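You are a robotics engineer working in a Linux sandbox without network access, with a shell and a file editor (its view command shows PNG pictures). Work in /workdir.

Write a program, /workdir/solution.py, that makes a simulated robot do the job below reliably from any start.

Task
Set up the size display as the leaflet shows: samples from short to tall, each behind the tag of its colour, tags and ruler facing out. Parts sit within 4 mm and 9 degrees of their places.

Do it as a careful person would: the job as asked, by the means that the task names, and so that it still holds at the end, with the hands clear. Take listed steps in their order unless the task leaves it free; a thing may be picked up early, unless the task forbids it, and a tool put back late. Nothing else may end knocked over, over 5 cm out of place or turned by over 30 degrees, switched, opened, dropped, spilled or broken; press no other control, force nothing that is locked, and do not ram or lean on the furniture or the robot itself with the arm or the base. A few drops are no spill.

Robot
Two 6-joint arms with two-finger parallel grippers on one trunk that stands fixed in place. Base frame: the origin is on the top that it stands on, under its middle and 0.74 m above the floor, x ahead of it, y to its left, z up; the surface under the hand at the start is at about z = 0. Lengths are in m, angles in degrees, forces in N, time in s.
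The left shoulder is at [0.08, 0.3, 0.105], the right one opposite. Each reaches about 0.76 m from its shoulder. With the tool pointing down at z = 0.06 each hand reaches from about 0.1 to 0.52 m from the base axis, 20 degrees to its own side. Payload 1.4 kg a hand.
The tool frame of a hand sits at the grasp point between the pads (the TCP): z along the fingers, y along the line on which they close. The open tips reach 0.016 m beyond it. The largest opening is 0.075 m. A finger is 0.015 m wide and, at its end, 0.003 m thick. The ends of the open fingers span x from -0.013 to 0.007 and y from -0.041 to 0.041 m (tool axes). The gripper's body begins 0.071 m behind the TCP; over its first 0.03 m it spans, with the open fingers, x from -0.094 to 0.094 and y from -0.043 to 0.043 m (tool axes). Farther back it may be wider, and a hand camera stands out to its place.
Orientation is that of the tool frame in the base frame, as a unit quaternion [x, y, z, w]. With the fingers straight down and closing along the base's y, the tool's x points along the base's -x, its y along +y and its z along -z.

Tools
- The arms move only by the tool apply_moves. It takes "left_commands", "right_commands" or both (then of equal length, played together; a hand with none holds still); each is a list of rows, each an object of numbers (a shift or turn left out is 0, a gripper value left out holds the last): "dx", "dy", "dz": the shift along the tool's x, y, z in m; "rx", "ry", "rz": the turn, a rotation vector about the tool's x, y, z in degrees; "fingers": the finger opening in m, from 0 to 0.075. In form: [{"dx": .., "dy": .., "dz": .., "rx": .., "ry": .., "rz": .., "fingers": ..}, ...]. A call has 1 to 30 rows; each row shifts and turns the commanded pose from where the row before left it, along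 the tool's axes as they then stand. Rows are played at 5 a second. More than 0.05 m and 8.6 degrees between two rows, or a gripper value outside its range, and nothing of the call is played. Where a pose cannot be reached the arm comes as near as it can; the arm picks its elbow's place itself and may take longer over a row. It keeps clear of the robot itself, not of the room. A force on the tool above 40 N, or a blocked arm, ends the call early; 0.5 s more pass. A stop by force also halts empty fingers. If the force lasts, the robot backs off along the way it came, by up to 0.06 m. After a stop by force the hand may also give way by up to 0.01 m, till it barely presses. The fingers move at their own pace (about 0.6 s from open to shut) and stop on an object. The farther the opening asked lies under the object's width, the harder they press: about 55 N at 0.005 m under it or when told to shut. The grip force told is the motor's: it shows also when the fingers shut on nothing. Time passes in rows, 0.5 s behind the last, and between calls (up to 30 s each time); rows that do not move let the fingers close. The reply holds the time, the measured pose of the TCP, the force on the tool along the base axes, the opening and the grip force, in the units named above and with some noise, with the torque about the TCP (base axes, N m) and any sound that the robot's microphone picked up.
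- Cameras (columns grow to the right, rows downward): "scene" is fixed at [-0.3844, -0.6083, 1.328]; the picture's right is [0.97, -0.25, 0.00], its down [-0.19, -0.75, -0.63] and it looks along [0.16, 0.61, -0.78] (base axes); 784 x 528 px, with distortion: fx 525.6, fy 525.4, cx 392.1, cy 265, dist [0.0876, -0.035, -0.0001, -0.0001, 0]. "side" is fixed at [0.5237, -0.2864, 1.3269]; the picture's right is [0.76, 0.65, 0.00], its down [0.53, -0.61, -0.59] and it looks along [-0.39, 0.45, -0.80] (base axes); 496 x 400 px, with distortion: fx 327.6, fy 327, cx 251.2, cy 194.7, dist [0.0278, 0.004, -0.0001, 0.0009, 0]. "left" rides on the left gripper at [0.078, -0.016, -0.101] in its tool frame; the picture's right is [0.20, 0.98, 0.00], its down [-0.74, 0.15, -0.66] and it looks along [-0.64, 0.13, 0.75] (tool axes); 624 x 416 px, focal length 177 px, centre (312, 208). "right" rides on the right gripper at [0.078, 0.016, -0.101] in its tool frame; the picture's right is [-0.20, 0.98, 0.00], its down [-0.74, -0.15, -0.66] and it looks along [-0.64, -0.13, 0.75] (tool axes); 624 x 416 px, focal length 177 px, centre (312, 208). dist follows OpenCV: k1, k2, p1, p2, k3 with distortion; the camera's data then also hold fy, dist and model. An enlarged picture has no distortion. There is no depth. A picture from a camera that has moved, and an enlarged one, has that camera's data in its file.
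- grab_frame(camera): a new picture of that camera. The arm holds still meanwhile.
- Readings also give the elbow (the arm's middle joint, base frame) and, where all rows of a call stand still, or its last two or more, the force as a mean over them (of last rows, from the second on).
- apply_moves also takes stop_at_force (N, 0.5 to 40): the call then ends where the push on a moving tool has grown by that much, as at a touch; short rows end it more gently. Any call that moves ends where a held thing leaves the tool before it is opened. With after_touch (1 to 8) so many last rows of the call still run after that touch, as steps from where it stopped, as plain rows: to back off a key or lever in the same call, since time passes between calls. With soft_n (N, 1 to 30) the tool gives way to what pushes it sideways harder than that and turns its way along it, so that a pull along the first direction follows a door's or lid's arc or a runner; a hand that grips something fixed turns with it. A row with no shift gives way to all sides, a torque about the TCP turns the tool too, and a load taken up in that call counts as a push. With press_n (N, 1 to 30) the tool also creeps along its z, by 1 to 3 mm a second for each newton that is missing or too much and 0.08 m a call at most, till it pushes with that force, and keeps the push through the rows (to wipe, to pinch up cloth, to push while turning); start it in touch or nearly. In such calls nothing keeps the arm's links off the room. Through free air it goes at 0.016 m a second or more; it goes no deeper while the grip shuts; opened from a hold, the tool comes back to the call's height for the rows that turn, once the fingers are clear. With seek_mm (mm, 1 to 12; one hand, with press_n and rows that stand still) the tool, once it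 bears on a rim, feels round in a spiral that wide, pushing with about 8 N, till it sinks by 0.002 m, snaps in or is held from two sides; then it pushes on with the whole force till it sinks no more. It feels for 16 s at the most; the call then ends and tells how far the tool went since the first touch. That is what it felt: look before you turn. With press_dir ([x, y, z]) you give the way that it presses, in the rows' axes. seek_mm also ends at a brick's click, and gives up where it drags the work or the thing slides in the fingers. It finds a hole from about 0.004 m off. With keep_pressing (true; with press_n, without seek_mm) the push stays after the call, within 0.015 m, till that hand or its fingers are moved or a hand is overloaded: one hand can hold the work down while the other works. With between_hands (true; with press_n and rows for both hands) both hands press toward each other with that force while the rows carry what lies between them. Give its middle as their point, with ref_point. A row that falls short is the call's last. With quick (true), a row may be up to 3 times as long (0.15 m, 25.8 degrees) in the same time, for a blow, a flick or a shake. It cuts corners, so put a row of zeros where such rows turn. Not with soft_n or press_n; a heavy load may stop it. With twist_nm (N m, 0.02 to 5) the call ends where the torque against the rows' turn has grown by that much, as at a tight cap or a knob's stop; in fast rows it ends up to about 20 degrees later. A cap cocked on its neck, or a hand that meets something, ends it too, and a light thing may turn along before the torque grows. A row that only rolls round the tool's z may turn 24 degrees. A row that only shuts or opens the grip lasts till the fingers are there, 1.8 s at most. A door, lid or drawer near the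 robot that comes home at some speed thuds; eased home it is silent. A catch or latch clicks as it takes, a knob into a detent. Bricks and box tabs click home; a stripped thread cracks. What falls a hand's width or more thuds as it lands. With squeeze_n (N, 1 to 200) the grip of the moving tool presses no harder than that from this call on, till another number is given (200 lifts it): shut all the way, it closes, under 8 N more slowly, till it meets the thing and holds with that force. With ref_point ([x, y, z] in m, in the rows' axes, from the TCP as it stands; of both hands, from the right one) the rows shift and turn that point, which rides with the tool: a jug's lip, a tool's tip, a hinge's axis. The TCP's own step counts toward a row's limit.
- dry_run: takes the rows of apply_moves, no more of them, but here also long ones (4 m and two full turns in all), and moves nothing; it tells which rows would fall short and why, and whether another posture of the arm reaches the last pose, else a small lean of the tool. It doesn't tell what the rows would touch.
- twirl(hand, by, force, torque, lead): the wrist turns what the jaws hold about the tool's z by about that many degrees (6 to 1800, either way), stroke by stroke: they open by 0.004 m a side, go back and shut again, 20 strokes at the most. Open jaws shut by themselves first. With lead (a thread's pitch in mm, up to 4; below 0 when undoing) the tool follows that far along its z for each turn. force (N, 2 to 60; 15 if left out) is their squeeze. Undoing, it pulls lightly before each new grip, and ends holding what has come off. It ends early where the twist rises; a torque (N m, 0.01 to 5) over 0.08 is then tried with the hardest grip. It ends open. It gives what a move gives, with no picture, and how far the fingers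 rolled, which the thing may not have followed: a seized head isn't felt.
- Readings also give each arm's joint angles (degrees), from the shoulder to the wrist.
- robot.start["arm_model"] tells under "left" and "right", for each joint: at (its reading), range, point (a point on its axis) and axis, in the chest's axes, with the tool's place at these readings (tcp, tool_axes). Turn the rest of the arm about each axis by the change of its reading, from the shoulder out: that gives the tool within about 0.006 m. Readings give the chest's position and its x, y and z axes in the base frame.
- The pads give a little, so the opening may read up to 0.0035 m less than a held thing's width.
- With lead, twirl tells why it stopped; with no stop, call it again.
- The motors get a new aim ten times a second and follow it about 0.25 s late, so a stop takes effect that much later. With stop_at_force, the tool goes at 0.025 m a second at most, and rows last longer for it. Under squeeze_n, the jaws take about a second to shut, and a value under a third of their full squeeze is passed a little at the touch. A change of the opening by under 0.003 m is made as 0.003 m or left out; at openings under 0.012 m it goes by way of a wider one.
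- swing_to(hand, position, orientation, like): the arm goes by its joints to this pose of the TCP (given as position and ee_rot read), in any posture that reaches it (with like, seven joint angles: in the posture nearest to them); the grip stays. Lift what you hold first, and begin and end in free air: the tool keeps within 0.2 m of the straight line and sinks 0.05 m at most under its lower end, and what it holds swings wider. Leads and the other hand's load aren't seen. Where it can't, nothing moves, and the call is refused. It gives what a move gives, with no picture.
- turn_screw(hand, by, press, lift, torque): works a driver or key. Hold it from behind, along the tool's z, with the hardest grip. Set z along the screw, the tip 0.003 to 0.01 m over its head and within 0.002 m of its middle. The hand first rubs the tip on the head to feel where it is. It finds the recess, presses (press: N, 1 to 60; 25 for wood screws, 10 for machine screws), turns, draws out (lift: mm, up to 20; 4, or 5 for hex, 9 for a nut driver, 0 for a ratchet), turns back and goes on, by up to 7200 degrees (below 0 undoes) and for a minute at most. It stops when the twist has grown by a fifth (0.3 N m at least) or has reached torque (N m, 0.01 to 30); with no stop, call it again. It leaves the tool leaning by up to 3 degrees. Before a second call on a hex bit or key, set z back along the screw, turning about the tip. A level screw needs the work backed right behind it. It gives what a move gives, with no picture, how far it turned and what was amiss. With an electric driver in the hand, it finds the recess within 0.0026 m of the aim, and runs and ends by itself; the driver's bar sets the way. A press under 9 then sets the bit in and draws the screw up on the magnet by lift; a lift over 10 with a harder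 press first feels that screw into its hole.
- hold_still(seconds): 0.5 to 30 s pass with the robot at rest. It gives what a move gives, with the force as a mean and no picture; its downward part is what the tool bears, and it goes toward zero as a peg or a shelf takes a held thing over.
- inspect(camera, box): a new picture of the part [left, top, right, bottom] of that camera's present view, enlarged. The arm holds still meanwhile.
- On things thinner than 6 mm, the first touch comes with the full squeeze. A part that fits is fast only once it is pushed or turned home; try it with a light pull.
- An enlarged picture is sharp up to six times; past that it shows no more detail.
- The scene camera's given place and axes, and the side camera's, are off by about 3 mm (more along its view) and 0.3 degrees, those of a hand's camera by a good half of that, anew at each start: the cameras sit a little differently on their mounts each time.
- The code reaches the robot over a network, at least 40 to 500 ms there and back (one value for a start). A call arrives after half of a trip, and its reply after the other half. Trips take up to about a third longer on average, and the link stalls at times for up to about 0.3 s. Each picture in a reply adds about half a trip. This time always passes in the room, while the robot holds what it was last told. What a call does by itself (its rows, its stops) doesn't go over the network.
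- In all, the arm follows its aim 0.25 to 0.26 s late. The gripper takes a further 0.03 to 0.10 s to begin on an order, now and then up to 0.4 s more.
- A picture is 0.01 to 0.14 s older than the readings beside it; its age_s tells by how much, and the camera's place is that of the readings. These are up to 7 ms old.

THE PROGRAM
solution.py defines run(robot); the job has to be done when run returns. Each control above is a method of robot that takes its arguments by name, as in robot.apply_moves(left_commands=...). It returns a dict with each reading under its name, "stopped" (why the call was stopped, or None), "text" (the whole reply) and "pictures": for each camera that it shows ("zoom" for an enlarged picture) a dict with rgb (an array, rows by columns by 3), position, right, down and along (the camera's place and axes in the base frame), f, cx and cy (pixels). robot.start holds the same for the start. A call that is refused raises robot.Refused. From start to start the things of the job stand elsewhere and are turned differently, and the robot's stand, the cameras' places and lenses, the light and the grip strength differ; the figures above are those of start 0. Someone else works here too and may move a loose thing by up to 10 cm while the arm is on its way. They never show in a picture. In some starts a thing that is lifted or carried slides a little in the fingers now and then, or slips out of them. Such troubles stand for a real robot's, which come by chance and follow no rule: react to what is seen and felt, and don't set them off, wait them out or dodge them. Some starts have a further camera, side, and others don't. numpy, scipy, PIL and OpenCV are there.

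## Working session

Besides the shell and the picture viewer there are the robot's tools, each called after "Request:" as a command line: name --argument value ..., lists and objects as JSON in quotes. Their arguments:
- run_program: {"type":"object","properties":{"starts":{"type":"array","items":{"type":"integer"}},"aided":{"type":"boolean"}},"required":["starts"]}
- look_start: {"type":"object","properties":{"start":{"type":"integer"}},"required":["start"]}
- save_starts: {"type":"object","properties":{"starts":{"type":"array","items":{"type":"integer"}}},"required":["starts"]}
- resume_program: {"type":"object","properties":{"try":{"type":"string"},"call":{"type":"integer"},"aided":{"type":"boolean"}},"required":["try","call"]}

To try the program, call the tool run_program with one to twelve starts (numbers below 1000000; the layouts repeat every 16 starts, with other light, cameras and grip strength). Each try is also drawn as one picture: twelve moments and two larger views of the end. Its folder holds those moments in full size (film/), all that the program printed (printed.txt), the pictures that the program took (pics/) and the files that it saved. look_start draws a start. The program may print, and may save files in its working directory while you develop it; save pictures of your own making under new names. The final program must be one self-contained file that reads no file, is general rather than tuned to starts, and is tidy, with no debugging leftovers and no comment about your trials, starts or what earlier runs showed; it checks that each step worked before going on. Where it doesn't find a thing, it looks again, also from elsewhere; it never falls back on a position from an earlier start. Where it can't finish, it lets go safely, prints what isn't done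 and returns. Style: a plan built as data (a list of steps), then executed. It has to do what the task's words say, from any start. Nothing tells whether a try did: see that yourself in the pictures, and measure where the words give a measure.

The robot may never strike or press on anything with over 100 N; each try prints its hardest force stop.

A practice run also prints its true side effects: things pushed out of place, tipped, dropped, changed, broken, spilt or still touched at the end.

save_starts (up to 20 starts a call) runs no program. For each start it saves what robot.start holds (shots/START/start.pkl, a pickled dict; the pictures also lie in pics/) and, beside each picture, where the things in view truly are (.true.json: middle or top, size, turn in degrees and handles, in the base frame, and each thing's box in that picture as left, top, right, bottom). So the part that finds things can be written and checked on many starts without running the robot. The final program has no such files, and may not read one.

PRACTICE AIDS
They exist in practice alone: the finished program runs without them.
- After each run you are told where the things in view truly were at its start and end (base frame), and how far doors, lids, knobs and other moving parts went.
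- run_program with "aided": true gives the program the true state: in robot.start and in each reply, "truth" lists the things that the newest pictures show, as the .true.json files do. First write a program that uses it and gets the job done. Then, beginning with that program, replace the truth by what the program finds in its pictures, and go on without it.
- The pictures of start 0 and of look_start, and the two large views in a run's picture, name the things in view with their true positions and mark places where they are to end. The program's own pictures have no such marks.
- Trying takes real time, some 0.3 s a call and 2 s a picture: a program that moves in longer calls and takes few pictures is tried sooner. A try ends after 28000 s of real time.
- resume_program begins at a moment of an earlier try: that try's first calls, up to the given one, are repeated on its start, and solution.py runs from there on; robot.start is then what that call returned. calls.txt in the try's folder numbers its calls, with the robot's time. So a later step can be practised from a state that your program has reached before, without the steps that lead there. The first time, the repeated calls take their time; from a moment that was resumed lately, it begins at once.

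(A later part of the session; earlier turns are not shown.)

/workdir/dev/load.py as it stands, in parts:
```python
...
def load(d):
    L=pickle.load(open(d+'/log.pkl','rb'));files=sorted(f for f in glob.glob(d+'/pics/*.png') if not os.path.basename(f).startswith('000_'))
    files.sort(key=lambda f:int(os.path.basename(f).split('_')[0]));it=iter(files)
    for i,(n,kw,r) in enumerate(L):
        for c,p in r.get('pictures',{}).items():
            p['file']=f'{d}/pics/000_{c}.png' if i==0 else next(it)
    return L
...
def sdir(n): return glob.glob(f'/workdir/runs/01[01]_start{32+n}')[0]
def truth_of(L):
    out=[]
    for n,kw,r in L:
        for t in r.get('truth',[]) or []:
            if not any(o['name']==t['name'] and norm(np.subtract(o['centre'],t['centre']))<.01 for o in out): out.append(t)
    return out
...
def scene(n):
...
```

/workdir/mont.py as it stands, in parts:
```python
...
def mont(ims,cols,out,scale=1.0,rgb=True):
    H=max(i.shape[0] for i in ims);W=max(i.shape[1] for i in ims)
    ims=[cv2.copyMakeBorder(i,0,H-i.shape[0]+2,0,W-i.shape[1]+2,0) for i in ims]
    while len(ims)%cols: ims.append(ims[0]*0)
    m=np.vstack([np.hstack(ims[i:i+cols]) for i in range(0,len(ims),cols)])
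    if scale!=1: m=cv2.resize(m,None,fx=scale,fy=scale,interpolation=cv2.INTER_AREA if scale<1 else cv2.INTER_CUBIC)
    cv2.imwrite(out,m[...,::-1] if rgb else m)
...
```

```bash
cd /workdir; cat src/50_calibration.py src/55_scene.py; cat dev/load.py dev/hook.py dev/survey.py dev/t_cal.py dev/t_scene.py build.py
```

```text
# ---------------------------------------------------------------- calibration

def align_wrist(arm, views, board, move_board):
    """A first estimate of the wrist's errors: turn it till the board's top covers the green of the views."""
    x, y = np.meshgrid(np.linspace(-0.2, 0.2, 26), np.linspace(-0.096, 0.096, 13))
    points = np.stack([x, y, np.full_like(x, BOARD.height)], -1).reshape(-1, 3)
    depth = (np.abs(points) - BOARD.solids[0].half)[:, :2].max(1)
    q, pull = np.array([view.q for view in views]), np.array([view.pull for view in views])

    def unpack(x):
        error = arm.error.copy()
        error[OFFSET] = x[:6]
        return error, board @ standing(*x[6:] * move_board)

    def misfit(x, greens, blur):
        error, pose = unpack(x)
        cameras = arm.true_links(q, pull, error)[-1] @ arm.mount()
        rows = [x[:6] / ERROR_SIZE[OFFSET], x[6:] / 0.05]
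        for view, camera, (green, clear) in zip(views, cameras, greens):
            uv = view.project(apply(pose, points), camera)
            known, seen = (ndimage.map_coordinates(image, uv.T[::-1] - 0.5, order=1) for image in (clear, green))
            rows.append(3 * (seen - known * ramp(-depth, -1.2 * blur, 1.2 * blur)))
        return np.concatenate(rows)

    x = np.r_[arm.error[OFFSET], 0, 0, 0]
    for blur in (0.025, 0.01):
        greens = [[cv2.GaussianBlur(image.astype(np.float32), (0, 0), blur * view.f / 0.45)
                   for image in (view.clear & (view.colours & GREEN > 0), view.clear)] for view in views]
        x = least_squares(misfit, x, args=(greens, blur), x_scale=0.01, max_nfev=15).x
    arm.error, board = unpack(x)
    for view in views:
        view.locate()
    return board


def calibrate(views, board, reach, shape=BOARD, things=()):
    """Refine the board's pose and the arms' errors till all views of the board agree. Gives the pose."""
    spread = reach / 2 * np.array([1, 1, 1, 4, 4, 4])
    noise = np.diag(np.r_[[0.4 * MM] * 3, [0.08 * DEG] * 3] ** 2)
    sights = {}
    for view in views:
        seen = fit(shape, [view], board, spread, things, reach)
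        if seen.count >= 40 and seen.support > 0.45:
            trust = inv(inv(seen.knowledge + np.eye(6)) + noise)
            sights.setdefault(view.arm, []).append((view.q, view.pull, inv(view.camera) @ seen.pose,
                                                    np.linalg.cholesky((trust + trust.T) / 2).T))
    if not sights:
        raise Failed("the display board is not in sight")
    sights = {arm: [np.array(column) for column in zip(*rows)] for arm, rows in sights.items()}

    def misfit(x):
        pose, rows = board @ standing(*x[:3]), []
        for (arm, (q, pull, seen, weight)), error in zip(sights.items(), x[3:].reshape(len(sights), -1)):
            cameras = arm.true_links(q, pull, error)[-1] @ arm.mount(error)
            off = np.einsum("nij,nj->ni", weight, untwist(inv(cameras @ seen) @ pose))
            rows += [(off / (1 + norm(off)[:, None] ** 2 / 12) ** 0.3).ravel(), error / ERROR_SIZE]
        return np.concatenate(rows)

    x = least_squares(misfit, np.concatenate([np.zeros(3)] + [arm.error for arm in sights]),
                      x_scale=np.concatenate([[0.01] * 3] + [ERROR_SIZE] * len(sights)), max_nfev=12).x
    for arm, error in zip(sights, x[3:].reshape(len(sights), -1)):
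        arm.error = error
    for view in views:
        view.locate()
    return board @ standing(*x[:3])


def find_board(views):
    """Find the board in views of an arm whose errors are not known yet, and learn these from it."""
    wide = [view for view in views if view.f < 200]
    board = best_oblong(votes(wide, GRID + UP * BOARD.height, GREEN), BOARD)[1]
    for order, arm in enumerate(dict.fromkeys(view.arm for view in views)):
        board = align_wrist(arm, [view for view in wide if view.arm is arm], board, move_board=order == 0)
    for view in views:
        view.locate()
    board = calibrate(views, board, 12 * MM, Shape(BOARD.solids))
    ways = [board, board @ turn(Z, np.pi)]
    rims = [sum(fit(BOARD, [view], way, [1.5 * MM] * 3 + [0.4 * DEG] * 3, reach=3 * MM).count for view in views) for way in ways]
    return calibrate(views, ways[np.argmax(rims)], 5 * MM)
# ---------------------------------------------------------------- the scene

FOOTPRINTS = [Thing("arm's foot", Shape([Block(74, 204, 0, 12, DARK)]), shift(0.06, 0.3 * side)) for side in SIDES.values()]
FOOTPRINTS.append(Thing("mast's foot", Shape([Rod(62, 0, 70, DARK)]), np.eye(4)))
CLUTTER_CELL = 2 * CELL


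class Scene:
    """Where the things of the job are, and how far each point is from everything else on the bench."""

    def __init__(self, views, board):
        self.board = Thing("display board", BOARD, board)
        self.things = [self.board]
        self.parts = {}
        wide = [view for view in views if view.f < 200]
        self.things += find_leaflets(wide, self.things)
        self.find_rack(views)
        self.find_loose_parts(views)
        self.map_clutter(wide)

    def add(self, name, shape, pose):
        self.things.append(Thing(name, shape, pose))
        self.parts[name] = self.things[-1]

    def others(self, *things):
        return [thing for thing in self.things if thing not in things]

    def find_rack(self, views):
        """The rack, with the ruler and the tags in it."""
        lit = BROWN | RED | PURPLE | YELLOW | ORANGE | TEAL | BLUE
        top = GRID + UP * RACK.height
        image = np.minimum(votes(views, top, lit), 3 * ndimage.uniform_filter(votes(views, top, BROWN), 7))
        rack = settle(RACK, views, best_oblong(image, RACK)[1], self.things, yaw=2 * DEG)
        if rack.support < 0.4:
            return
        self.rack = Thing("tag rack", RACK, rack.pose)
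        self.things.append(self.rack)

        def likeness(shape, pose):
            x, z = np.meshgrid(np.linspace(-13, 13, 5), np.linspace(0.55, 0.98, 6) * shape.height / MM)
            return votes(views, apply(pose, np.stack([x, 0 * x, z], -1).reshape(-1, 3) * MM), shape.colour).mean()

        ends = [rack.pose @ turn(Z, yaw) for yaw in (0, np.pi)]
        self.rack.pose = max(ends, key=lambda end: likeness(RULER, end @ shift(RULER_PLACE * MM, 0, 4 * MM)))
        self.add("ruler", RULER, self.rack.pose @ shift(RULER_PLACE * MM, 0, 4 * MM))
        slots = [self.rack.pose @ shift(x * MM, 0, 12 * MM) for x in PLACES]
        scores = np.array([[likeness(shape, slot) for slot in slots] for shape in TAGS.values()])
        for (name, shape), k in zip(TAGS.items(), linear_sum_assignment(-scores)[1]):
            self.add(f"{name} tag", shape, slots[k])
        print("  tags", scores.max(1).round(2), np.sort(scores, 1)[:, -2].round(2), round(rack.support, 2))

    def find_loose_parts(self, views):
        free = np.min([thing.distance(GRID + UP * 0.005) for thing in self.things + FOOTPRINTS], axis=0) > 5 * MM
        near = norm(GRID - self.board.pose[:3, 3]) < 0.38
        tray = settle(TRAY, views, best_oblong(votes(views, GRID + UP * TRAY.height, BROWN) * (free & near), TRAY)[1],
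                      self.things, yaw=2 * DEG)
        in_tray = np.zeros_like(free)
        if tray.support > 0.4:
            self.things.append(Thing("tray", TRAY, tray.pose))
            in_tray = self.things[-1].distance(GRID + UP * 0.01) < 0
        print("  tray", round(tray.support, 2))
        for name, shape in SAMPLES.items():
            fits = search(shape, views, np.eye(4), self.things, free & ~in_tray, 4)
            fits += search(shape, views, shift(z=5 * MM), self.things, in_tray, 1)
            fits.sort(key=merit, reverse=True)
            print("  ", name, [round(merit(f), 2) for f in fits])
            if fits and merit(fits[0]) > 0.4:
                self.add(name, shape, fits[0].pose)
        fits = search(PLINTH, views, np.eye(4), self.things, free, 14)
        print("   plinths", [round(merit(f), 2) for f in fits])
        for k, seen in enumerate(fits[:5]):
            if merit(seen) > 0.4:
                self.add(f"plinth {k + 1}", PLINTH, seen.pose)

    def map_clutter(self, views):
        """Whatever else stands about: space counts as taken up to where rays to the bare bench pass."""
        ground = GRID[::2, ::2]
        known = np.min([thing.distance(ground + UP * 0.005) for thing in self.things + FOOTPRINTS], axis=0) < 14 * MM
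        for leaflet in (thing for thing in self.things if thing.shape is LEAFLET):
            local = apply(inv(leaflet.pose @ inv(LEAFLET_LEAN)), ground)
            known |= (np.abs(local[..., X]) < 0.225) & (local[..., Y] > -0.02) & (local[..., Y] < 0.2)
        taken = np.zeros(ground.shape[:2] + (50,), bool)
        column = ~known & (ground[..., X] > -0.03)
        for level in range(27):
            agree, asked = tally(views, ground[column] + UP * level * CLUTTER_CELL, WOOD)
            column[column] = agree < np.clip(0.2 * asked, 0.9, 1.9)
            taken[..., level] = column
        taken &= ndimage.binary_opening(taken[..., 0], np.ones((2, 2)))[..., None]
        self.heights = taken.sum(-1) * CLUTTER_CELL
        self.clutter = (ndimage.distance_transform_edt(~taken) - 0.5).astype(np.float32) * CLUTTER_CELL

    def clutter_distance(self, points):
        cells = np.moveaxis((points - GRID[0, 0]) / CLUTTER_CELL, -1, 0)
        return ndimage.map_coordinates(self.clutter, cells, order=1, mode="nearest")
import sys,glob,pickle,os; sys.path.insert(0,'/workdir')
from lib import *
from mont import mont
np.set_printoptions(precision=3,suppress=True,linewidth=170)
def load(d):
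    L=pickle.load(open(d+'/log.pkl','rb'));files=sorted(f for f in glob.glob(d+'/pics/*.png') if not os.path.basename(f).startswith('000_'))
    files.sort(key=lambda f:int(os.path.basename(f).split('_')[0]));it=iter(files)
    for i,(n,kw,r) in enumerate(L):
        for c,p in r.get('pictures',{}).items():
            p['file']=f'{d}/pics/000_{c}.png' if i==0 else next(it)
    return L
def rgb(p): return cv2.imread(p['file'])[...,::-1].copy()
def sdir(n): return glob.glob(f'/workdir/runs/01[01]_start{32+n}')[0]
def truth_of(L):
    out=[]
    for n,kw,r in L:
        for t in r.get('truth',[]) or []:
            if not any(o['name']==t['name'] and norm(np.subtract(o['centre'],t['centre']))<.01 for o in out): out.append(t)
    return out
def views_of(d):
    L=load(d)
    class R: start=L[0][2]
    arms={h:Arm(R,h) for h in SIDES};V=[];cmd={h:links(a.read)[-1] for h,a in arms.items()}
    for n,kw,r in L[1:]:
        if n=='apply_moves':
            for h,a in arms.items():
                for row in kw.get(h+'_commands',[]): cmd[h]=cmd[h]@twist([row.get(k,0)*u for k,u in zip(("dx","dy","dz","rx","ry","rz"),(1,1,1,DEG,DEG,DEG))])
                a.note(r);a.aim=joints_for(cmd[h])
        elif n in('grab_frame','inspect'):
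            p=list(r['pictures'].values())[0];v=View(arms[kw['camera']],dict(p,rgb=rgb(p)));v.file=p['file'];V.append(v)
    for a in arms.values():
        W=[v.rgb for v in V if v.arm is a and v.f<200]
        if W: a.gains=whiteness(W)
    return arms,V,truth_of(L)
def draw(v,things,im=None,k=1):
    im=cv2.resize(v.rgb,None,fx=k,fy=k,interpolation=cv2.INTER_CUBIC) if im is None else im
    for t in things:
        P=apply(t.pose,t.shape.edges(apply(inv(t.pose),v.camera[:3,3]))[0]);h=v.hidden(P,[o for o in things if o is not t])
        for p,hh in zip(v.project(P),h):
            if v.inside(p): cv2.circle(im,tuple(((p*k-.5)*16).astype(int)),12,(255,0,255) if not hh else (0,200,255),-1,cv2.LINE_AA,4)
    return im
ORDER=['pill capsule','monocular','penlight','key light','match case']
def scene(n):
    arms,V,T=views_of(sdir(n));E,B=pickle.load(open(f'/workdir/tmp/cal{n}.pkl','rb'))
    for h,a in arms.items(): a.error=E[h]
    for v in V: v.locate()
    tb=[t for t in T if t['name']=='display board'][0];G=B@inv(standing(*tb['centre'][:2],tb['yaw']*DEG))
    P=lambda t:G@standing(*t['centre'][:2],t['yaw']*DEG,t['foot_top_z'][0])
    th=[Thing('board',BOARD,B)];ru=[t for t in T if t['name']=='short ruler'][0];th.append(Thing('ruler',RULER,P(ru)))
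    tags=sorted([t for t in T if t['name']=='size tag'],key=lambda t:-t['centre'][1])
    for t in tags: k=ORDER[round((norm(np.subtract(t['centre'],ru['centre'])[:2])-.05)/.053)];th.append(Thing(k+' tag',TAGS[k],P(t)))
    th.append(Thing('rack',RACK,P(tags[0])@shift(.085,0,-.012)))
    for t in T:
        if t['name']=='plinth': th.append(Thing('plinth',PLINTH,P(t)))
        if t['name'] in SAMPLES: th.append(Thing(t['name'],SAMPLES[t['name']],P(t)))
    return arms,V,th
def crop(v,shape,pose,things=(),size=240,slack=3):
    eye=v.camera[:3,3];P=apply(pose,shape.edges(apply(inv(pose),eye))[0]);uv=v.project(P);keep=v.inside(uv,4);keep[keep]=~v.hidden(P[keep],things)
    off,_=v.find_edges(shape,pose,slack,things);c=v.project(apply(pose,shape.corners));c=c[v.inside(c,-100)] if v.inside(c,-100).any() else c
    m=(c.max(0)+c.min(0))/2;k=size/(np.ptp(c,axis=0).max()*1.25+12);A=np.array([[k,0,size/2-k*(m[0]-.5)-.5],[0,k,size/2-k*(m[1]-.5)-.5]])
    im=cv2.warpAffine(v.rgb,A,(size,size),flags=cv2.INTER_CUBIC);im=(255*(im/255)**.7).astype(np.uint8)
    for p,o in zip(uv[keep],off): cv2.circle(im,tuple((((p-m)*k+size/2-.5)*16).astype(int)),18,(255,0,0) if np.isnan(o) else (0,255,0) if abs(o)<1.3 else (255,255,0),-1,cv2.LINE_AA,4)
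    return im
import pickle as _pickle, traceback as _tb
class _Logger:
    def __init__(s, robot):
        s.r, s.start, s.Refused, s.log = robot, robot.start, robot.Refused, []
        s.keep('start', {}, robot.start)
    def keep(s, name, kw, reply):
        r = {k: v for k, v in reply.items() if k != 'text' or name in ('dry_run',) or kw.get('press_n') or reply.get('stopped')}
        r['pictures'] = {c: {k: v for k, v in p.items() if k != 'rgb'} for c, p in reply.get('pictures', {}).items()}
        s.log.append((name, kw, r))
    def __getattr__(s, name):
        def call(**kw):
            try: reply = getattr(s.r, name)(**kw)
            except s.Refused as e:
                s.log.append((name, kw, dict(refused=str(e)))); raise
            s.keep(name, kw, reply); return reply
        return call
_run = run
NOTES = []
def run(robot):
    L = _Logger(robot)
    try: _run(L)
    except Exception: print(_tb.format_exc()[-1500:])
    finally:
        _pickle.dump(L.log, open('log.pkl', 'wb')); _pickle.dump(NOTES, open('notes.pkl', 'wb'))
def run(robot):
    arms={h:Arm(robot,h) for h in SIDES}
    for a in arms.values():
        T=a.tool();up=a.solve(shift(z=.03)@T)
        q=np.array([a.read[0]/DEG,-30,90,85,0,0])*DEG
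        a.travel([up if np.isfinite(up).all() else a.read,q],fingers=.012)
    for h,a in arms.items():
        for sgn in (1,-1):
            for yaw in list(range(-80,101,30))[::sgn]:
                try: a.travel([np.array([yaw*a.side,-30,90,85,-15*sgn*a.side,90*sgn*a.side])*DEG])
                except Failed as e: print(h,yaw,sgn,e)
                a.play([a.aim])
                robot.grab_frame(camera=h)
                for box in ([0,0,312,208],[312,0,624,208]): robot.inspect(camera=h,box=box)
        a.travel([np.array([60*a.side,-30,90,85,0,0])*DEG])
from load import *
import time
for n in map(int,sys.argv[1:]):
    t0=time.time();arms,V,T=views_of(sdir(n));tb=[t for t in T if t['name']=='display board'][0];B0=standing(*tb['centre'][:2],tb['yaw']*DEG)
    B=find_board(V);e=lambda B:(np.r_[(B-B0)[:2,3]/MM,heading(inv(B0)@B)/DEG]).round(1)
    out=[e(B)]+[(a.error[3:6]/DEG).round(1) for a in arms.values()]
    for a in arms.values():
        F=[(v,fit(BOARD,[v],B,[.002]*3+[.01]*3,reach=.004)) for v in V if v.arm is a];F=[(v,f) for v,f in F if f.count>60]
        d=[norm(v.project(apply(B,BOARD.corners[1::2]))-v.project(apply(f.pose,BOARD.corners[1::2]))).min()/v.f/DEG for v,f in F]
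        out+=[len(F),np.percentile(d,[50,90]).round(2) if d else None]
    print(n,*out,round(time.time()-t0),flush=True)
    pickle.dump(({h:a.error for h,a in arms.items()},B),open(f'/workdir/tmp/cal{n}.pkl','wb'))
from load import *
import time
for n in map(int,sys.argv[1:]):
    arms,V,th=scene(n);t0=time.time();print('L',n);S=Scene(V,th[0].pose);out=[]
    for t in th[1:]:
        c=[o for o in S.things if o.shape is t.shape]
        if not c: out.append(t.name+' MISSING');continue
        o=min(c,key=lambda o:norm(o.pose[:3,3]-t.pose[:3,3]));d=norm(o.pose[:3,3]-t.pose[:3,3])/MM
        a=heading(inv(t.pose)@o.pose)/DEG;m=360/t.shape.turns if t.shape.turns else 1e-9;a=(a+m/2)%m-m/2
        if d>9 or abs(a)>4: out.append('%s %.0fmm %.0fdeg'%(t.name,d,a))
    print('  ==>',out,'leaflets',sum(t.shape is LEAFLET for t in S.things),round(time.time()-t0),'s',flush=True)
    im=cv2.applyColorMap((S.heights/.27*255).astype(np.uint8),cv2.COLORMAP_TURBO)[...,::-1].copy();im[S.heights==0]=235;im=cv2.resize(im,None,fx=3,fy=3,interpolation=cv2.INTER_NEAREST)
    for t in S.things:
        c=((apply(t.pose,t.shape.corners)[:,:2]-GRID[0,0,:2])/CLUTTER_CELL+.5)*3;cv2.polylines(im,[cv2.convexHull(c[:,::-1].astype(np.int32))],True,(0,0,0))
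    cv2.imwrite(f'/workdir/tmp/map{n:02d}.png',im[::-1,::-1,::-1])
    pickle.dump(([(t.name,t.pose) for t in S.things],S.clutter,S.heights),open(f'/workdir/tmp/scene{n}.pkl','wb'))
#!/usr/bin/env python3
"""build.py [dev-file ...]: lib.py = src/*; solution.py = src/* (+ dev files appended)"""
import glob,sys
src='\n\n'.join(open(f).read() for f in sorted(glob.glob('/workdir/src/*.py')))
open('/workdir/lib.py','w').write(src)
open('/workdir/solution.py','w').write(src+''.join('\n\n'+open(f).read() for f in sys.argv[1:]))
print(src.count('\n'),'lines')
```

View /workdir/start0/pics/000_scene.png

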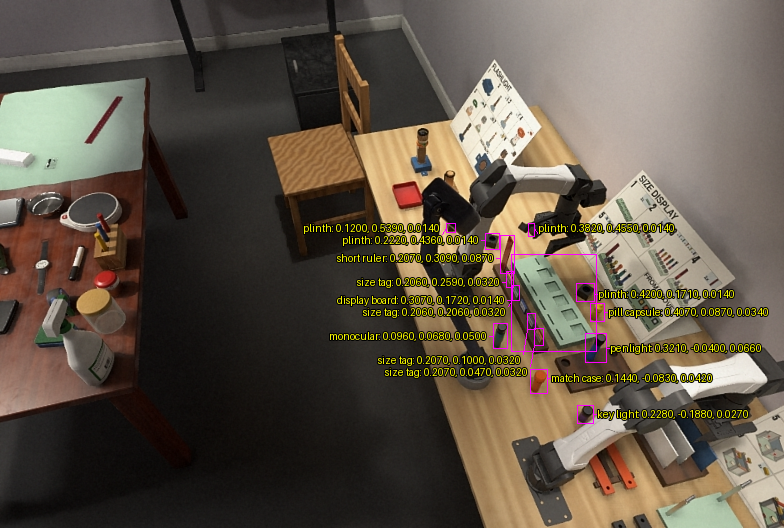

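```bash
cd /workdir; ls shots runs | head -80; cat mont.py; cat dev/selfcol.py | head -60; cat dev/dry2.py | head -60; python3 - <<'E'
import json,glob
for f in sorted(glob.glob('/workdir/shots/0/pics/*true.json'))[:1]:
    d=json.load(open(f))
    for t in (d if isinstance(d,list) else d.get('things',d)): print(t)
E
```

```text
runs:
002_start1
003_start0
004_start1
005_start1
006_start0
006_start12
006_start17
006_start18
006_start5
007_start1
008_start12
009_start20
010_start32
010_start33
010_start34
010_start35
010_start37
010_start38
010_start39
010_start40
011_start36
011_start41
011_start42
011_start43
011_start44
011_start45
011_start46
011_start47
012_start8
013_start8

shots:
0
1
10
11
12
13
14
15
2
3
4
5
6
7
8
9
import sys,cv2,numpy as np
def mont(ims,cols,out,scale=1.0,rgb=True):
    H=max(i.shape[0] for i in ims);W=max(i.shape[1] for i in ims)
    ims=[cv2.copyMakeBorder(i,0,H-i.shape[0]+2,0,W-i.shape[1]+2,0) for i in ims]
    while len(ims)%cols: ims.append(ims[0]*0)
    m=np.vstack([np.hstack(ims[i:i+cols]) for i in range(0,len(ims),cols)])
    if scale!=1: m=cv2.resize(m,None,fx=scale,fy=scale,interpolation=cv2.INTER_AREA if scale<1 else cv2.INTER_CUBIC)
    cv2.imwrite(out,m[...,::-1] if rgb else m)
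if __name__=='__main__':
    mont([cv2.imread(f) for f in sys.argv[4:]],int(sys.argv[2]),sys.argv[1],float(sys.argv[3]),False)
import sys; sys.path.insert(0,'/workdir')
from lib import *
import pickle,collections
np.set_printoptions(precision=1,suppress=True,linewidth=170)
free,hit,far=pickle.load(open('/workdir/tmp/selfcol.pkl','rb'))
N=pickle.load(open('/workdir/runs/013_start8/notes.pkl','rb'))
free=np.vstack([free]+[n[1] for n in N if n[3]]);hit=np.vstack([hit]+[n[1] for n in N if not n[3]])
F=[(13,(1,8),3,1.5),(3,(-8,8),3.5,2),(-9,(-19,-6,7),4.5,3),(-22,(-30,-12,5),7,6),(-37,(-46,-28,-12,2),10,9),(-58,(-86,-65,-44,-23,-2),14,13)]
def spheres(h): return np.array([(x,s*(h+t),z,r) for z,xs,r,t in F for x in xs for s in(-1,1)]+[(x,y,-80,17) for x in(-80,-55,-30,-5) for y in(-30,0,30)]+[(-44,0,z,36) for z in(-115,-150,-185)]+[(40,-8,-115,15)])*MM
def seg(P,a,b):
    d=b-a;t=np.clip(((P-a)*d).sum(-1)/(d*d).sum(-1),0,1);return norm(P-a-t[...,None]*d)
def box(P,c,h):
    d=abs(P-c)-h;return norm(np.maximum(d,0))+np.minimum(d.max(-1),0)
Q=np.vstack([free,hit]);y=np.r_[np.zeros(len(free)),np.ones(len(hit))]>0
U,Fo,W,T=links(Q);UT=inv(U)@T;YT=turn(Z,-Q[:,0])@T
def dist(x,k,parts=False):
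    x=x*MM;S=np.vstack([spheres(x[19]),x[:4]]);r=S[:,3];A=apply(T[k],S[:,:3])
    d1=box(apply(UT[k],S[:,:3]),[x[4],0,.132],[x[5],x[6],.132])
    d2=box(apply(YT[k],S[:,:3]),[x[7],0,-.1],[x[8],x[9],.1+x[10]])
    d3=seg(A,np.array([-.06+x[11],-.3,-.2]),np.array([-.06+x[11],-.3,.6]))-x[12]
    d4=seg(A,np.array([-.06,-.3,-.2]),np.array([-.06,-.3,-.105+x[13]]))-x[14]
    d5=box(A,[x[15],0,-.2],[x[16],x[17],.095+x[18]])
    D=(np.stack([d1,d2,d3,d4,d5],1)-r)/MM
    return D if parts else D.min((1,2))
x0=np.array([78,-16,-101,30, 0,35,35, 10,45,45,30, 0,35, 40,70, 0,45,100,20, 30.])
al=np.arange(len(Q));d=dist(x0,al);k=np.flatnonzero(y|(d<25))
f=lambda x:np.r_[np.sqrt(np.logaddexp(0,np.where(y[k],1,-1)*dist(x,k)/1.5)*np.where(y[k],2,1)+1e-9),(x-x0)/25]
x=least_squares(f,x0,diff_step=None,x_scale=5,max_nfev=40,loss='soft_l1').x;print(len(k),x)
d=dist(x,al);D=dist(x,al,True)
print('hit d pct',np.percentile(d[y],[5,25,50,75,90,97,100]));print('free d pct',np.percentile(d[~y],[0,.1,.3,1,2,5]))
w=lambda a:tuple(int(v) for v in np.unravel_index(a.argmin(),a.shape))
print(collections.Counter(w(a) for a in D[y]).most_common(14))
for i in np.flatnonzero(y&(d>6))[:12]: print((Q[i]/DEG).round(),d[i].round(),w(D[i]),T[i,:3,3]/MM+[60,300,105])
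print()
for i in np.flatnonzero(~y&(d<-6))[:12]: print((Q[i]/DEG).round(),d[i].round(),w(D[i]),T[i,:3,3]/MM+[60,300,105])
import re
def run(robot):
    arms={h:Arm(robot,h) for h in SIDES}
    for a in arms.values():
        T=a.tool();up=a.solve(shift(z=.03)@T)
        a.travel([up if np.isfinite(up).all() else a.read,np.array([0,-30,90,85,0,0])*DEG],fingers=.05)
    def ok(a,T,f):
        q=a.solve(T)
        if np.isnan(q).any(): return '.'
        mid=np.array([q[0]/DEG,-20,95,80,q[4]/DEG,q[5]/DEG])*DEG
        path=np.vstack([np.linspace(a.aim,mid,6),np.linspace(mid,q,7)[1:]])
        tools=links(path)[-1];steps=untwist(inv(tools[:-1])@tools[1:])
        rows=[dict(zip(("dx","dy","dz","rx","ry","rz"),map(float,s/[1,1,1,DEG,DEG,DEG]))) for s in steps];rows[0]['fingers']=f
        t=robot.dry_run(**{a.hand+'_commands':rows})['text'];good='11 (' not in t
        NOTES.append((a.hand,q,f,good,t));return 'O' if good else 'x'
    for name,x,y,z,yaws,f in [('tag1',.155,.309,.048,(95,-85),.02),('tag1w',.155,.309,.048,(95,),.07),('tag1e',.155,.309,.048,(5,),.046),('tag2',.16,.256,.048,(95,-85),.02),('tag3',.164,.203,.048,(95,-85),.02),
            ('rul',.153,.359,.15,(95,-85,5),.02),('p12',.156,.294,.028,(72,-18,-108),.055),('p5',.15,.364,.028,(116,26,-64),.055),('p3',-.022,.228,.028,(-86,-176,94),.055),
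            ('m4',.133,.232,.07,(-130,-90,-45,0,45),.045),('m5',.087,.04,.07,(-180,-135,-90,-45,0),.045),('p12b',.091,.067,.028,(-26,-116,154),.055)]:
        for yaw in yaws:
            print(name,yaw,''.join(ok(arms['left'],standing(x,y,yaw*DEG,z)@turn(Y,-t*DEG)@TOOL_DOWN,f) for t in range(-60,61,10)))
{'name': 'display board', 'centre': [0.307, 0.172, 0.014], 'size': [0.32, 0.11, 0.028], 'yaw': -88.0, 'tilt': 0, 'foot_top_z': [0.0, 0.028], 'box': [0, 16, 360, 188]}
{'name': 'short ruler', 'centre': [0.207, 0.309, 0.087], 'size': [0.028, 0.003, 0.165], 'yaw': -90.0, 'tilt': 1, 'foot_top_z': [0.004, 0.169], 'box': [336, 0, 499, 42]}
{'name': 'plinth', 'centre': [0.12, 0.539, 0.014], 'size': [0.036, 0.036, 0.028], 'yaw': -10.0, 'tilt': 0, 'foot_top_z': [0.0, 0.028]}
{'name': 'key light', 'centre': [0.228, -0.188, 0.027], 'size': [0.026, 0.026, 0.054], 'yaw': 173.0, 'tilt': 0, 'foot_top_z': [0.0, 0.054]}
{'name': 'size tag', 'centre': [0.207, 0.1, 0.032], 'size': [0.036, 0.004, 0.04], 'yaw': -90.0, 'tilt': 0, 'foot_top_z': [0.012, 0.052]}
{'name': 'plinth', 'centre': [0.123, 0.42, 0.014], 'size': [0.036, 0.036, 0.028], 'yaw': 108.0, 'tilt': 0, 'foot_top_z': [0.0, 0.028]}
{'name': 'pill capsule', 'centre': [0.407, 0.087, 0.034], 'size': [0.024, 0.024, 0.068], 'yaw': 175.0, 'tilt': 0, 'foot_top_z': [0.0, 0.068], 'box': [124, 168, 173, 205]}
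{'name': 'size tag', 'centre': [0.206, 0.259, 0.032], 'size': [0.036, 0.004, 0.04], 'yaw': -90.0, 'tilt': 0, 'foot_top_z': [0.012, 0.052], 'box': [265, 0, 317, 28]}
{'name': 'plinth', 'centre': [0.382, 0.455, 0.014], 'size': [0.036, 0.036, 0.028], 'yaw': 6.0, 'tilt': 0, 'foot_top_z': [0.0, 0.028], 'box': [382, 195, 418, 225]}
{'name': 'match case', 'centre': [0.144, -0.083, 0.042], 'size': [0.029, 0.029, 0.083], 'yaw': 52.0, 'tilt': 0, 'foot_top_z': [0.0, 0.083]}
{'name': 'size tag', 'centre': [0.207, 0.047, 0.032], 'size': [0.036, 0.004, 0.04], 'yaw': -90.0, 'tilt': 0, 'foot_top_z': [0.012, 0.052]}
{'name': 'plinth', 'centre': [0.42, 0.171, 0.014], 'size': [0.036, 0.036, 0.028], 'yaw': -148.0, 'tilt': 0, 'foot_top_z': [0.0, 0.028], 'box': [199, 179, 238, 212]}
{'name': 'monocular', 'centre': [0.096, 0.068, 0.05], 'size': [0.026, 0.026, 0.099], 'yaw': -26.0, 'tilt': 0, 'foot_top_z': [0.0, 0.099]}
{'name': 'size tag', 'centre': [0.206, 0.206, 0.032], 'size': [0.036, 0.004, 0.04], 'yaw': -90.0, 'tilt': 0, 'foot_top_z': [0.012, 0.052], 'box': [222, 0, 253, 9]}
{'name': 'plinth', 'centre': [0.222, 0.436, 0.014], 'size': [0.036, 0.036, 0.028], 'yaw': -36.0, 'tilt': 0, 'foot_top_z': [0.0, 0.028], 'box': [432, 60, 497, 122]}
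{'name': 'penlight', 'centre': [0.321, -0.04, 0.066], 'size': [0.024, 0.024, 0.122], 'yaw': -91.0, 'tilt': 0, 'foot_top_z': [0.005, 0.127], 'box': [0, 82, 14, 102]}
```

```bash
cd /workdir/dev; export OMP_NUM_THREADS=1; python3 - <<'E'
from load import *
for n in range(16):
    T=truth_of(load(sdir(n)));s=''
    for t in T:
        k=t['name']
        if k=='size tag': continue
        c=t['centre'];s+=' %s(%d,%d%s)'%({'display board':'B','short ruler':'R','plinth':'p'}.get(k,k[:3]),c[0]*1000,c[1]*1000,',%d'%t['yaw'] if k in('display board','short ruler') else '')
    print(n,' '.join(sorted(s.split())))
E
ls /workdir/pics /workdir/tmp | head -150 | tr '\n' ' '
```

```text
0 B(307,172,-88) R(207,309,-90) key(228,-188) mat(144,-83) mon(96,68) p(120,539) p(123,420) p(222,436) p(382,455) p(420,171) pen(321,-40) pil(407,87)
1 B(332,163,-92) R(218,257,-87) key(156,129) mat(104,29) mon(160,-67) p(201,477) p(259,381) p(299,470) p(458,484) p(486,405) pen(308,-122) pil(439,50)
2 B(374,176,87) R(257,329,-88) key(477,31) mat(197,-68) mon(503,-108) p(152,174) p(238,405) p(329,488) p(418,460) p(569,477) pen(355,-45) pil(178,64)
3 B(342,284,83) R(153,359,-85) key(223,-98) mat(235,111) mon(112,-54) p(-22,228) p(134,511) p(312,488) p(447,491) p(49,455) pen(251,18) pil(230,178)
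4 B(375,280,-91) R(240,423,-88) key(366,-66) mat(133,232) mon(295,-83) p(189,666) p(339,585) p(438,592) p(463,701) p(477,511) pen(328,64) pil(92,107)
5 B(330,40,-83) R(207,165,-90) key(157,-172) mat(87,-40) mon(116,-112) p(114,141) p(150,364) p(338,366) p(349,260) p(420,285) pen(305,-195) pil(454,-284)
6 B(440,294,-99) R(312,390,-88) key(305,-73) mat(229,161) mon(95,84) p(275,694) p(349,605) p(373,530) p(559,563) p(88,453) pen(340,54) pil(486,-31)
7 B(417,235,-81) R(234,416,-77) key(424,-145) mat(230,-82) mon(166,11) p(146,406) p(168,265) p(386,515) p(448,567) p(550,461) pen(389,-12) pil(136,191)
8 B(458,353,87) R(236,507,-87) key(119,183) lig(230,-330) lig(415,-330) mat(320,380) mon(185,141) p(129,409) p(204,577) p(283,671) p(378,801) p(418,603) pen(352,145) pil(503,44) tag(241,372)
9 B(400,330,-90) R(271,538,-85) key(483,3) mat(465,84) mon(493,263) p(188,614) p(200,321) p(365,654) p(410,561) p(483,555) pen(318,106) pil(313,-32)
10 B(394,352,-99) R(257,465,-90) key(386,-5) mat(128,128) mon(572,74) p(108,547) p(157,246) p(171,434) p(285,650) p(368,621) pen(355,105) pil(495,101)
11 B(364,0,-93) R(240,141,-92) key(256,-376) mat(144,-67) mon(143,-177) p(141,9) p(213,318) p(414,258) p(480,-31) p(512,307) pen(355,-245) pil(469,-294)
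12 B(330,52,-83) R(209,182,-90) key(496,-254) mat(87,-55) mon(173,-207) p(156,294) p(282,415) p(318,310) p(458,277) p(91,67) pen(305,-195) pil(142,-65)
13 B(411,255,-92) R(257,415,-90) key(272,-66) mat(191,177) mon(280,87) p(186,394) p(212,507) p(333,628) p(387,541) p(400,458) pen(355,55) pil(315,295)
14 B(360,296,-85) R(235,406,-86) key(156,222) mat(474,367) mon(196,75) p(140,408) p(260,631) p(321,570) p(365,506) p(540,607) pen(412,33) pil(183,26)
15 B(430,299,-83) R(256,497,-89) dif(393,-195) key(492,42) lig(230,-430) mat(149,125) mon(317,216) p(130,425) p(181,582) p(258,580) p(319,351) p(344,570) pen(352,69) pil(396,-57) tag(256,362) top(247,-195)
/workdir/pics:  /workdir/tmp: a.png b.png c.png cal0.pkl cal1.pkl cal10.pkl cal11.pkl cal12.pkl cal13.pkl cal14.pkl cal15.pkl cal2.pkl cal3.pkl cal4.pkl cal5.pkl cal6.pkl cal7.pkl cal8.pkl cal9.pkl cols.pkl map00.png map01.png map02.png map03.png map04.png map05.png map08.png map12.png o1 o2 sc0.png sc1.png sc2.png sc3.png scene0.pkl scene1.pkl scene12.pkl scene2.pkl scene3.pkl scene4.pkl scene5.pkl scene8.pkl selfcol.pkl 
```

```bash
cd /workdir; ls shots/3 shots/3/pics; ls runs/010_start35 | head; ls runs/010_start35/film | head -20; python3 mont.py tmp/a.png 2 0.9 shots/3/pics/*side.png shots/8/pics/*side.png shots/3/pics/*left.png shots/8/pics/*left.png 2>&1 | tail -1
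```

```text
shots/3:
pics
start.pkl

shots/3/pics:
000_left.json
000_left.png
000_left.true.json
000_right.json
000_right.png
000_right.true.json
000_scene.json
000_scene.png
000_scene.true.json
000_side.json
000_side.png
000_side.true.json
calls.txt
film
film.png
log.pkl
notes.pkl
pics
printed.txt
solution.py
00_0s.png
01_15s.png
02_33s.png
03_44s.png
04_57s.png
05_68s.png
06_89s.png
07_105s.png
08_119s.png
09_135s.png
10_161s.png
11_178s.png
```

View /workdir/runs/010_start35/film.png

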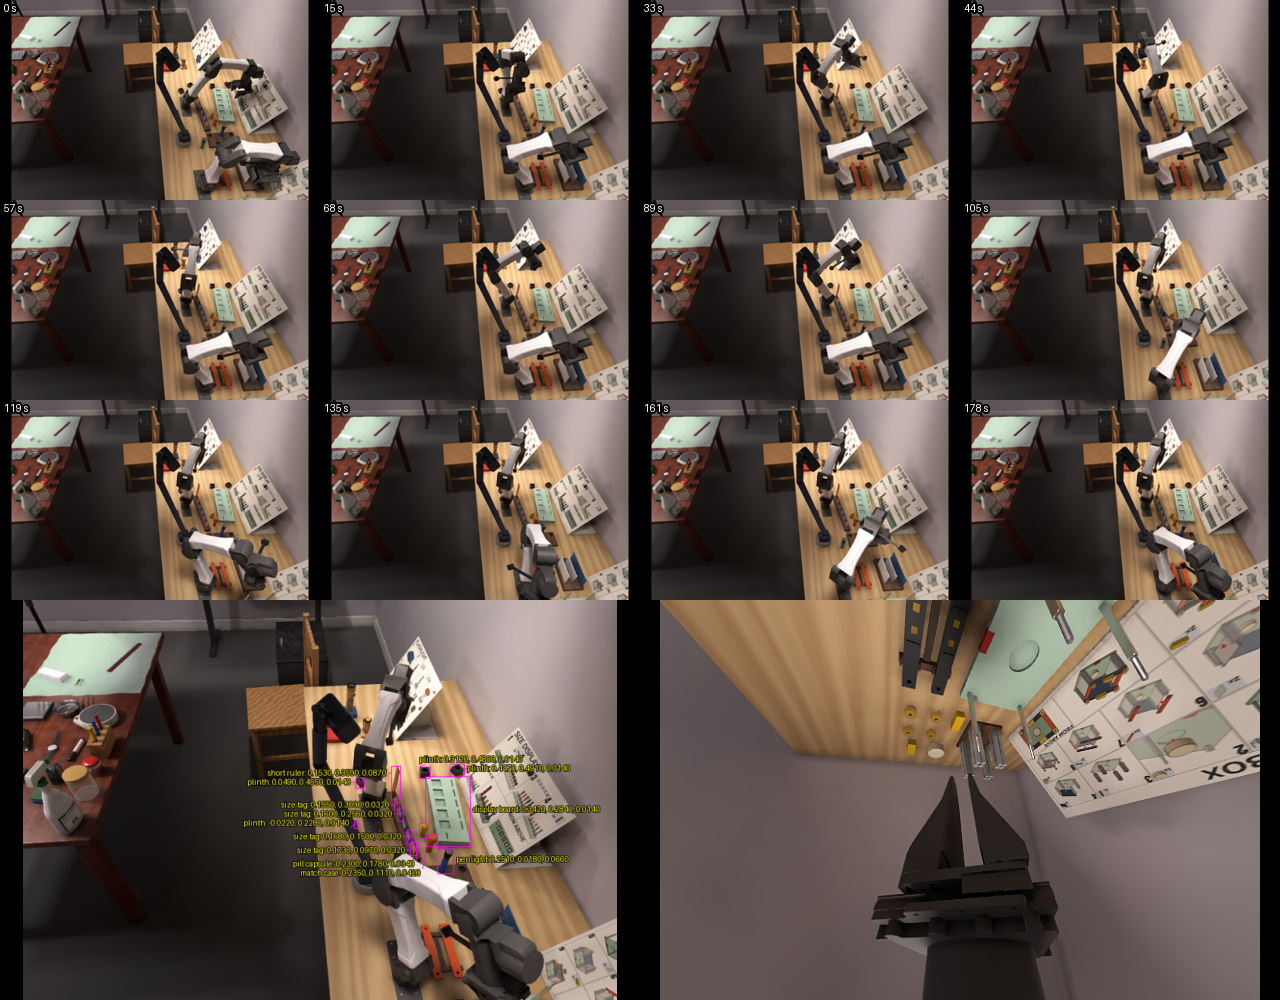

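```bash
cd /workdir/dev; export OMP_NUM_THREADS=1; cat > t_print.py <<'E'
from load import *
ims=[]
for n,ks in ((4,(2,4,9,17)),(8,(2,5,8,18)),(13,(1,3,10,16))):
    arms,V,th=scene(n);W=[v for v in V if v.f<200]
    for k in ks: ims.append(W[k].rgb)
mont(ims,4,'/workdir/tmp/a.png',.62)
E
python3 t_print.py
```

```text
(no output)
```

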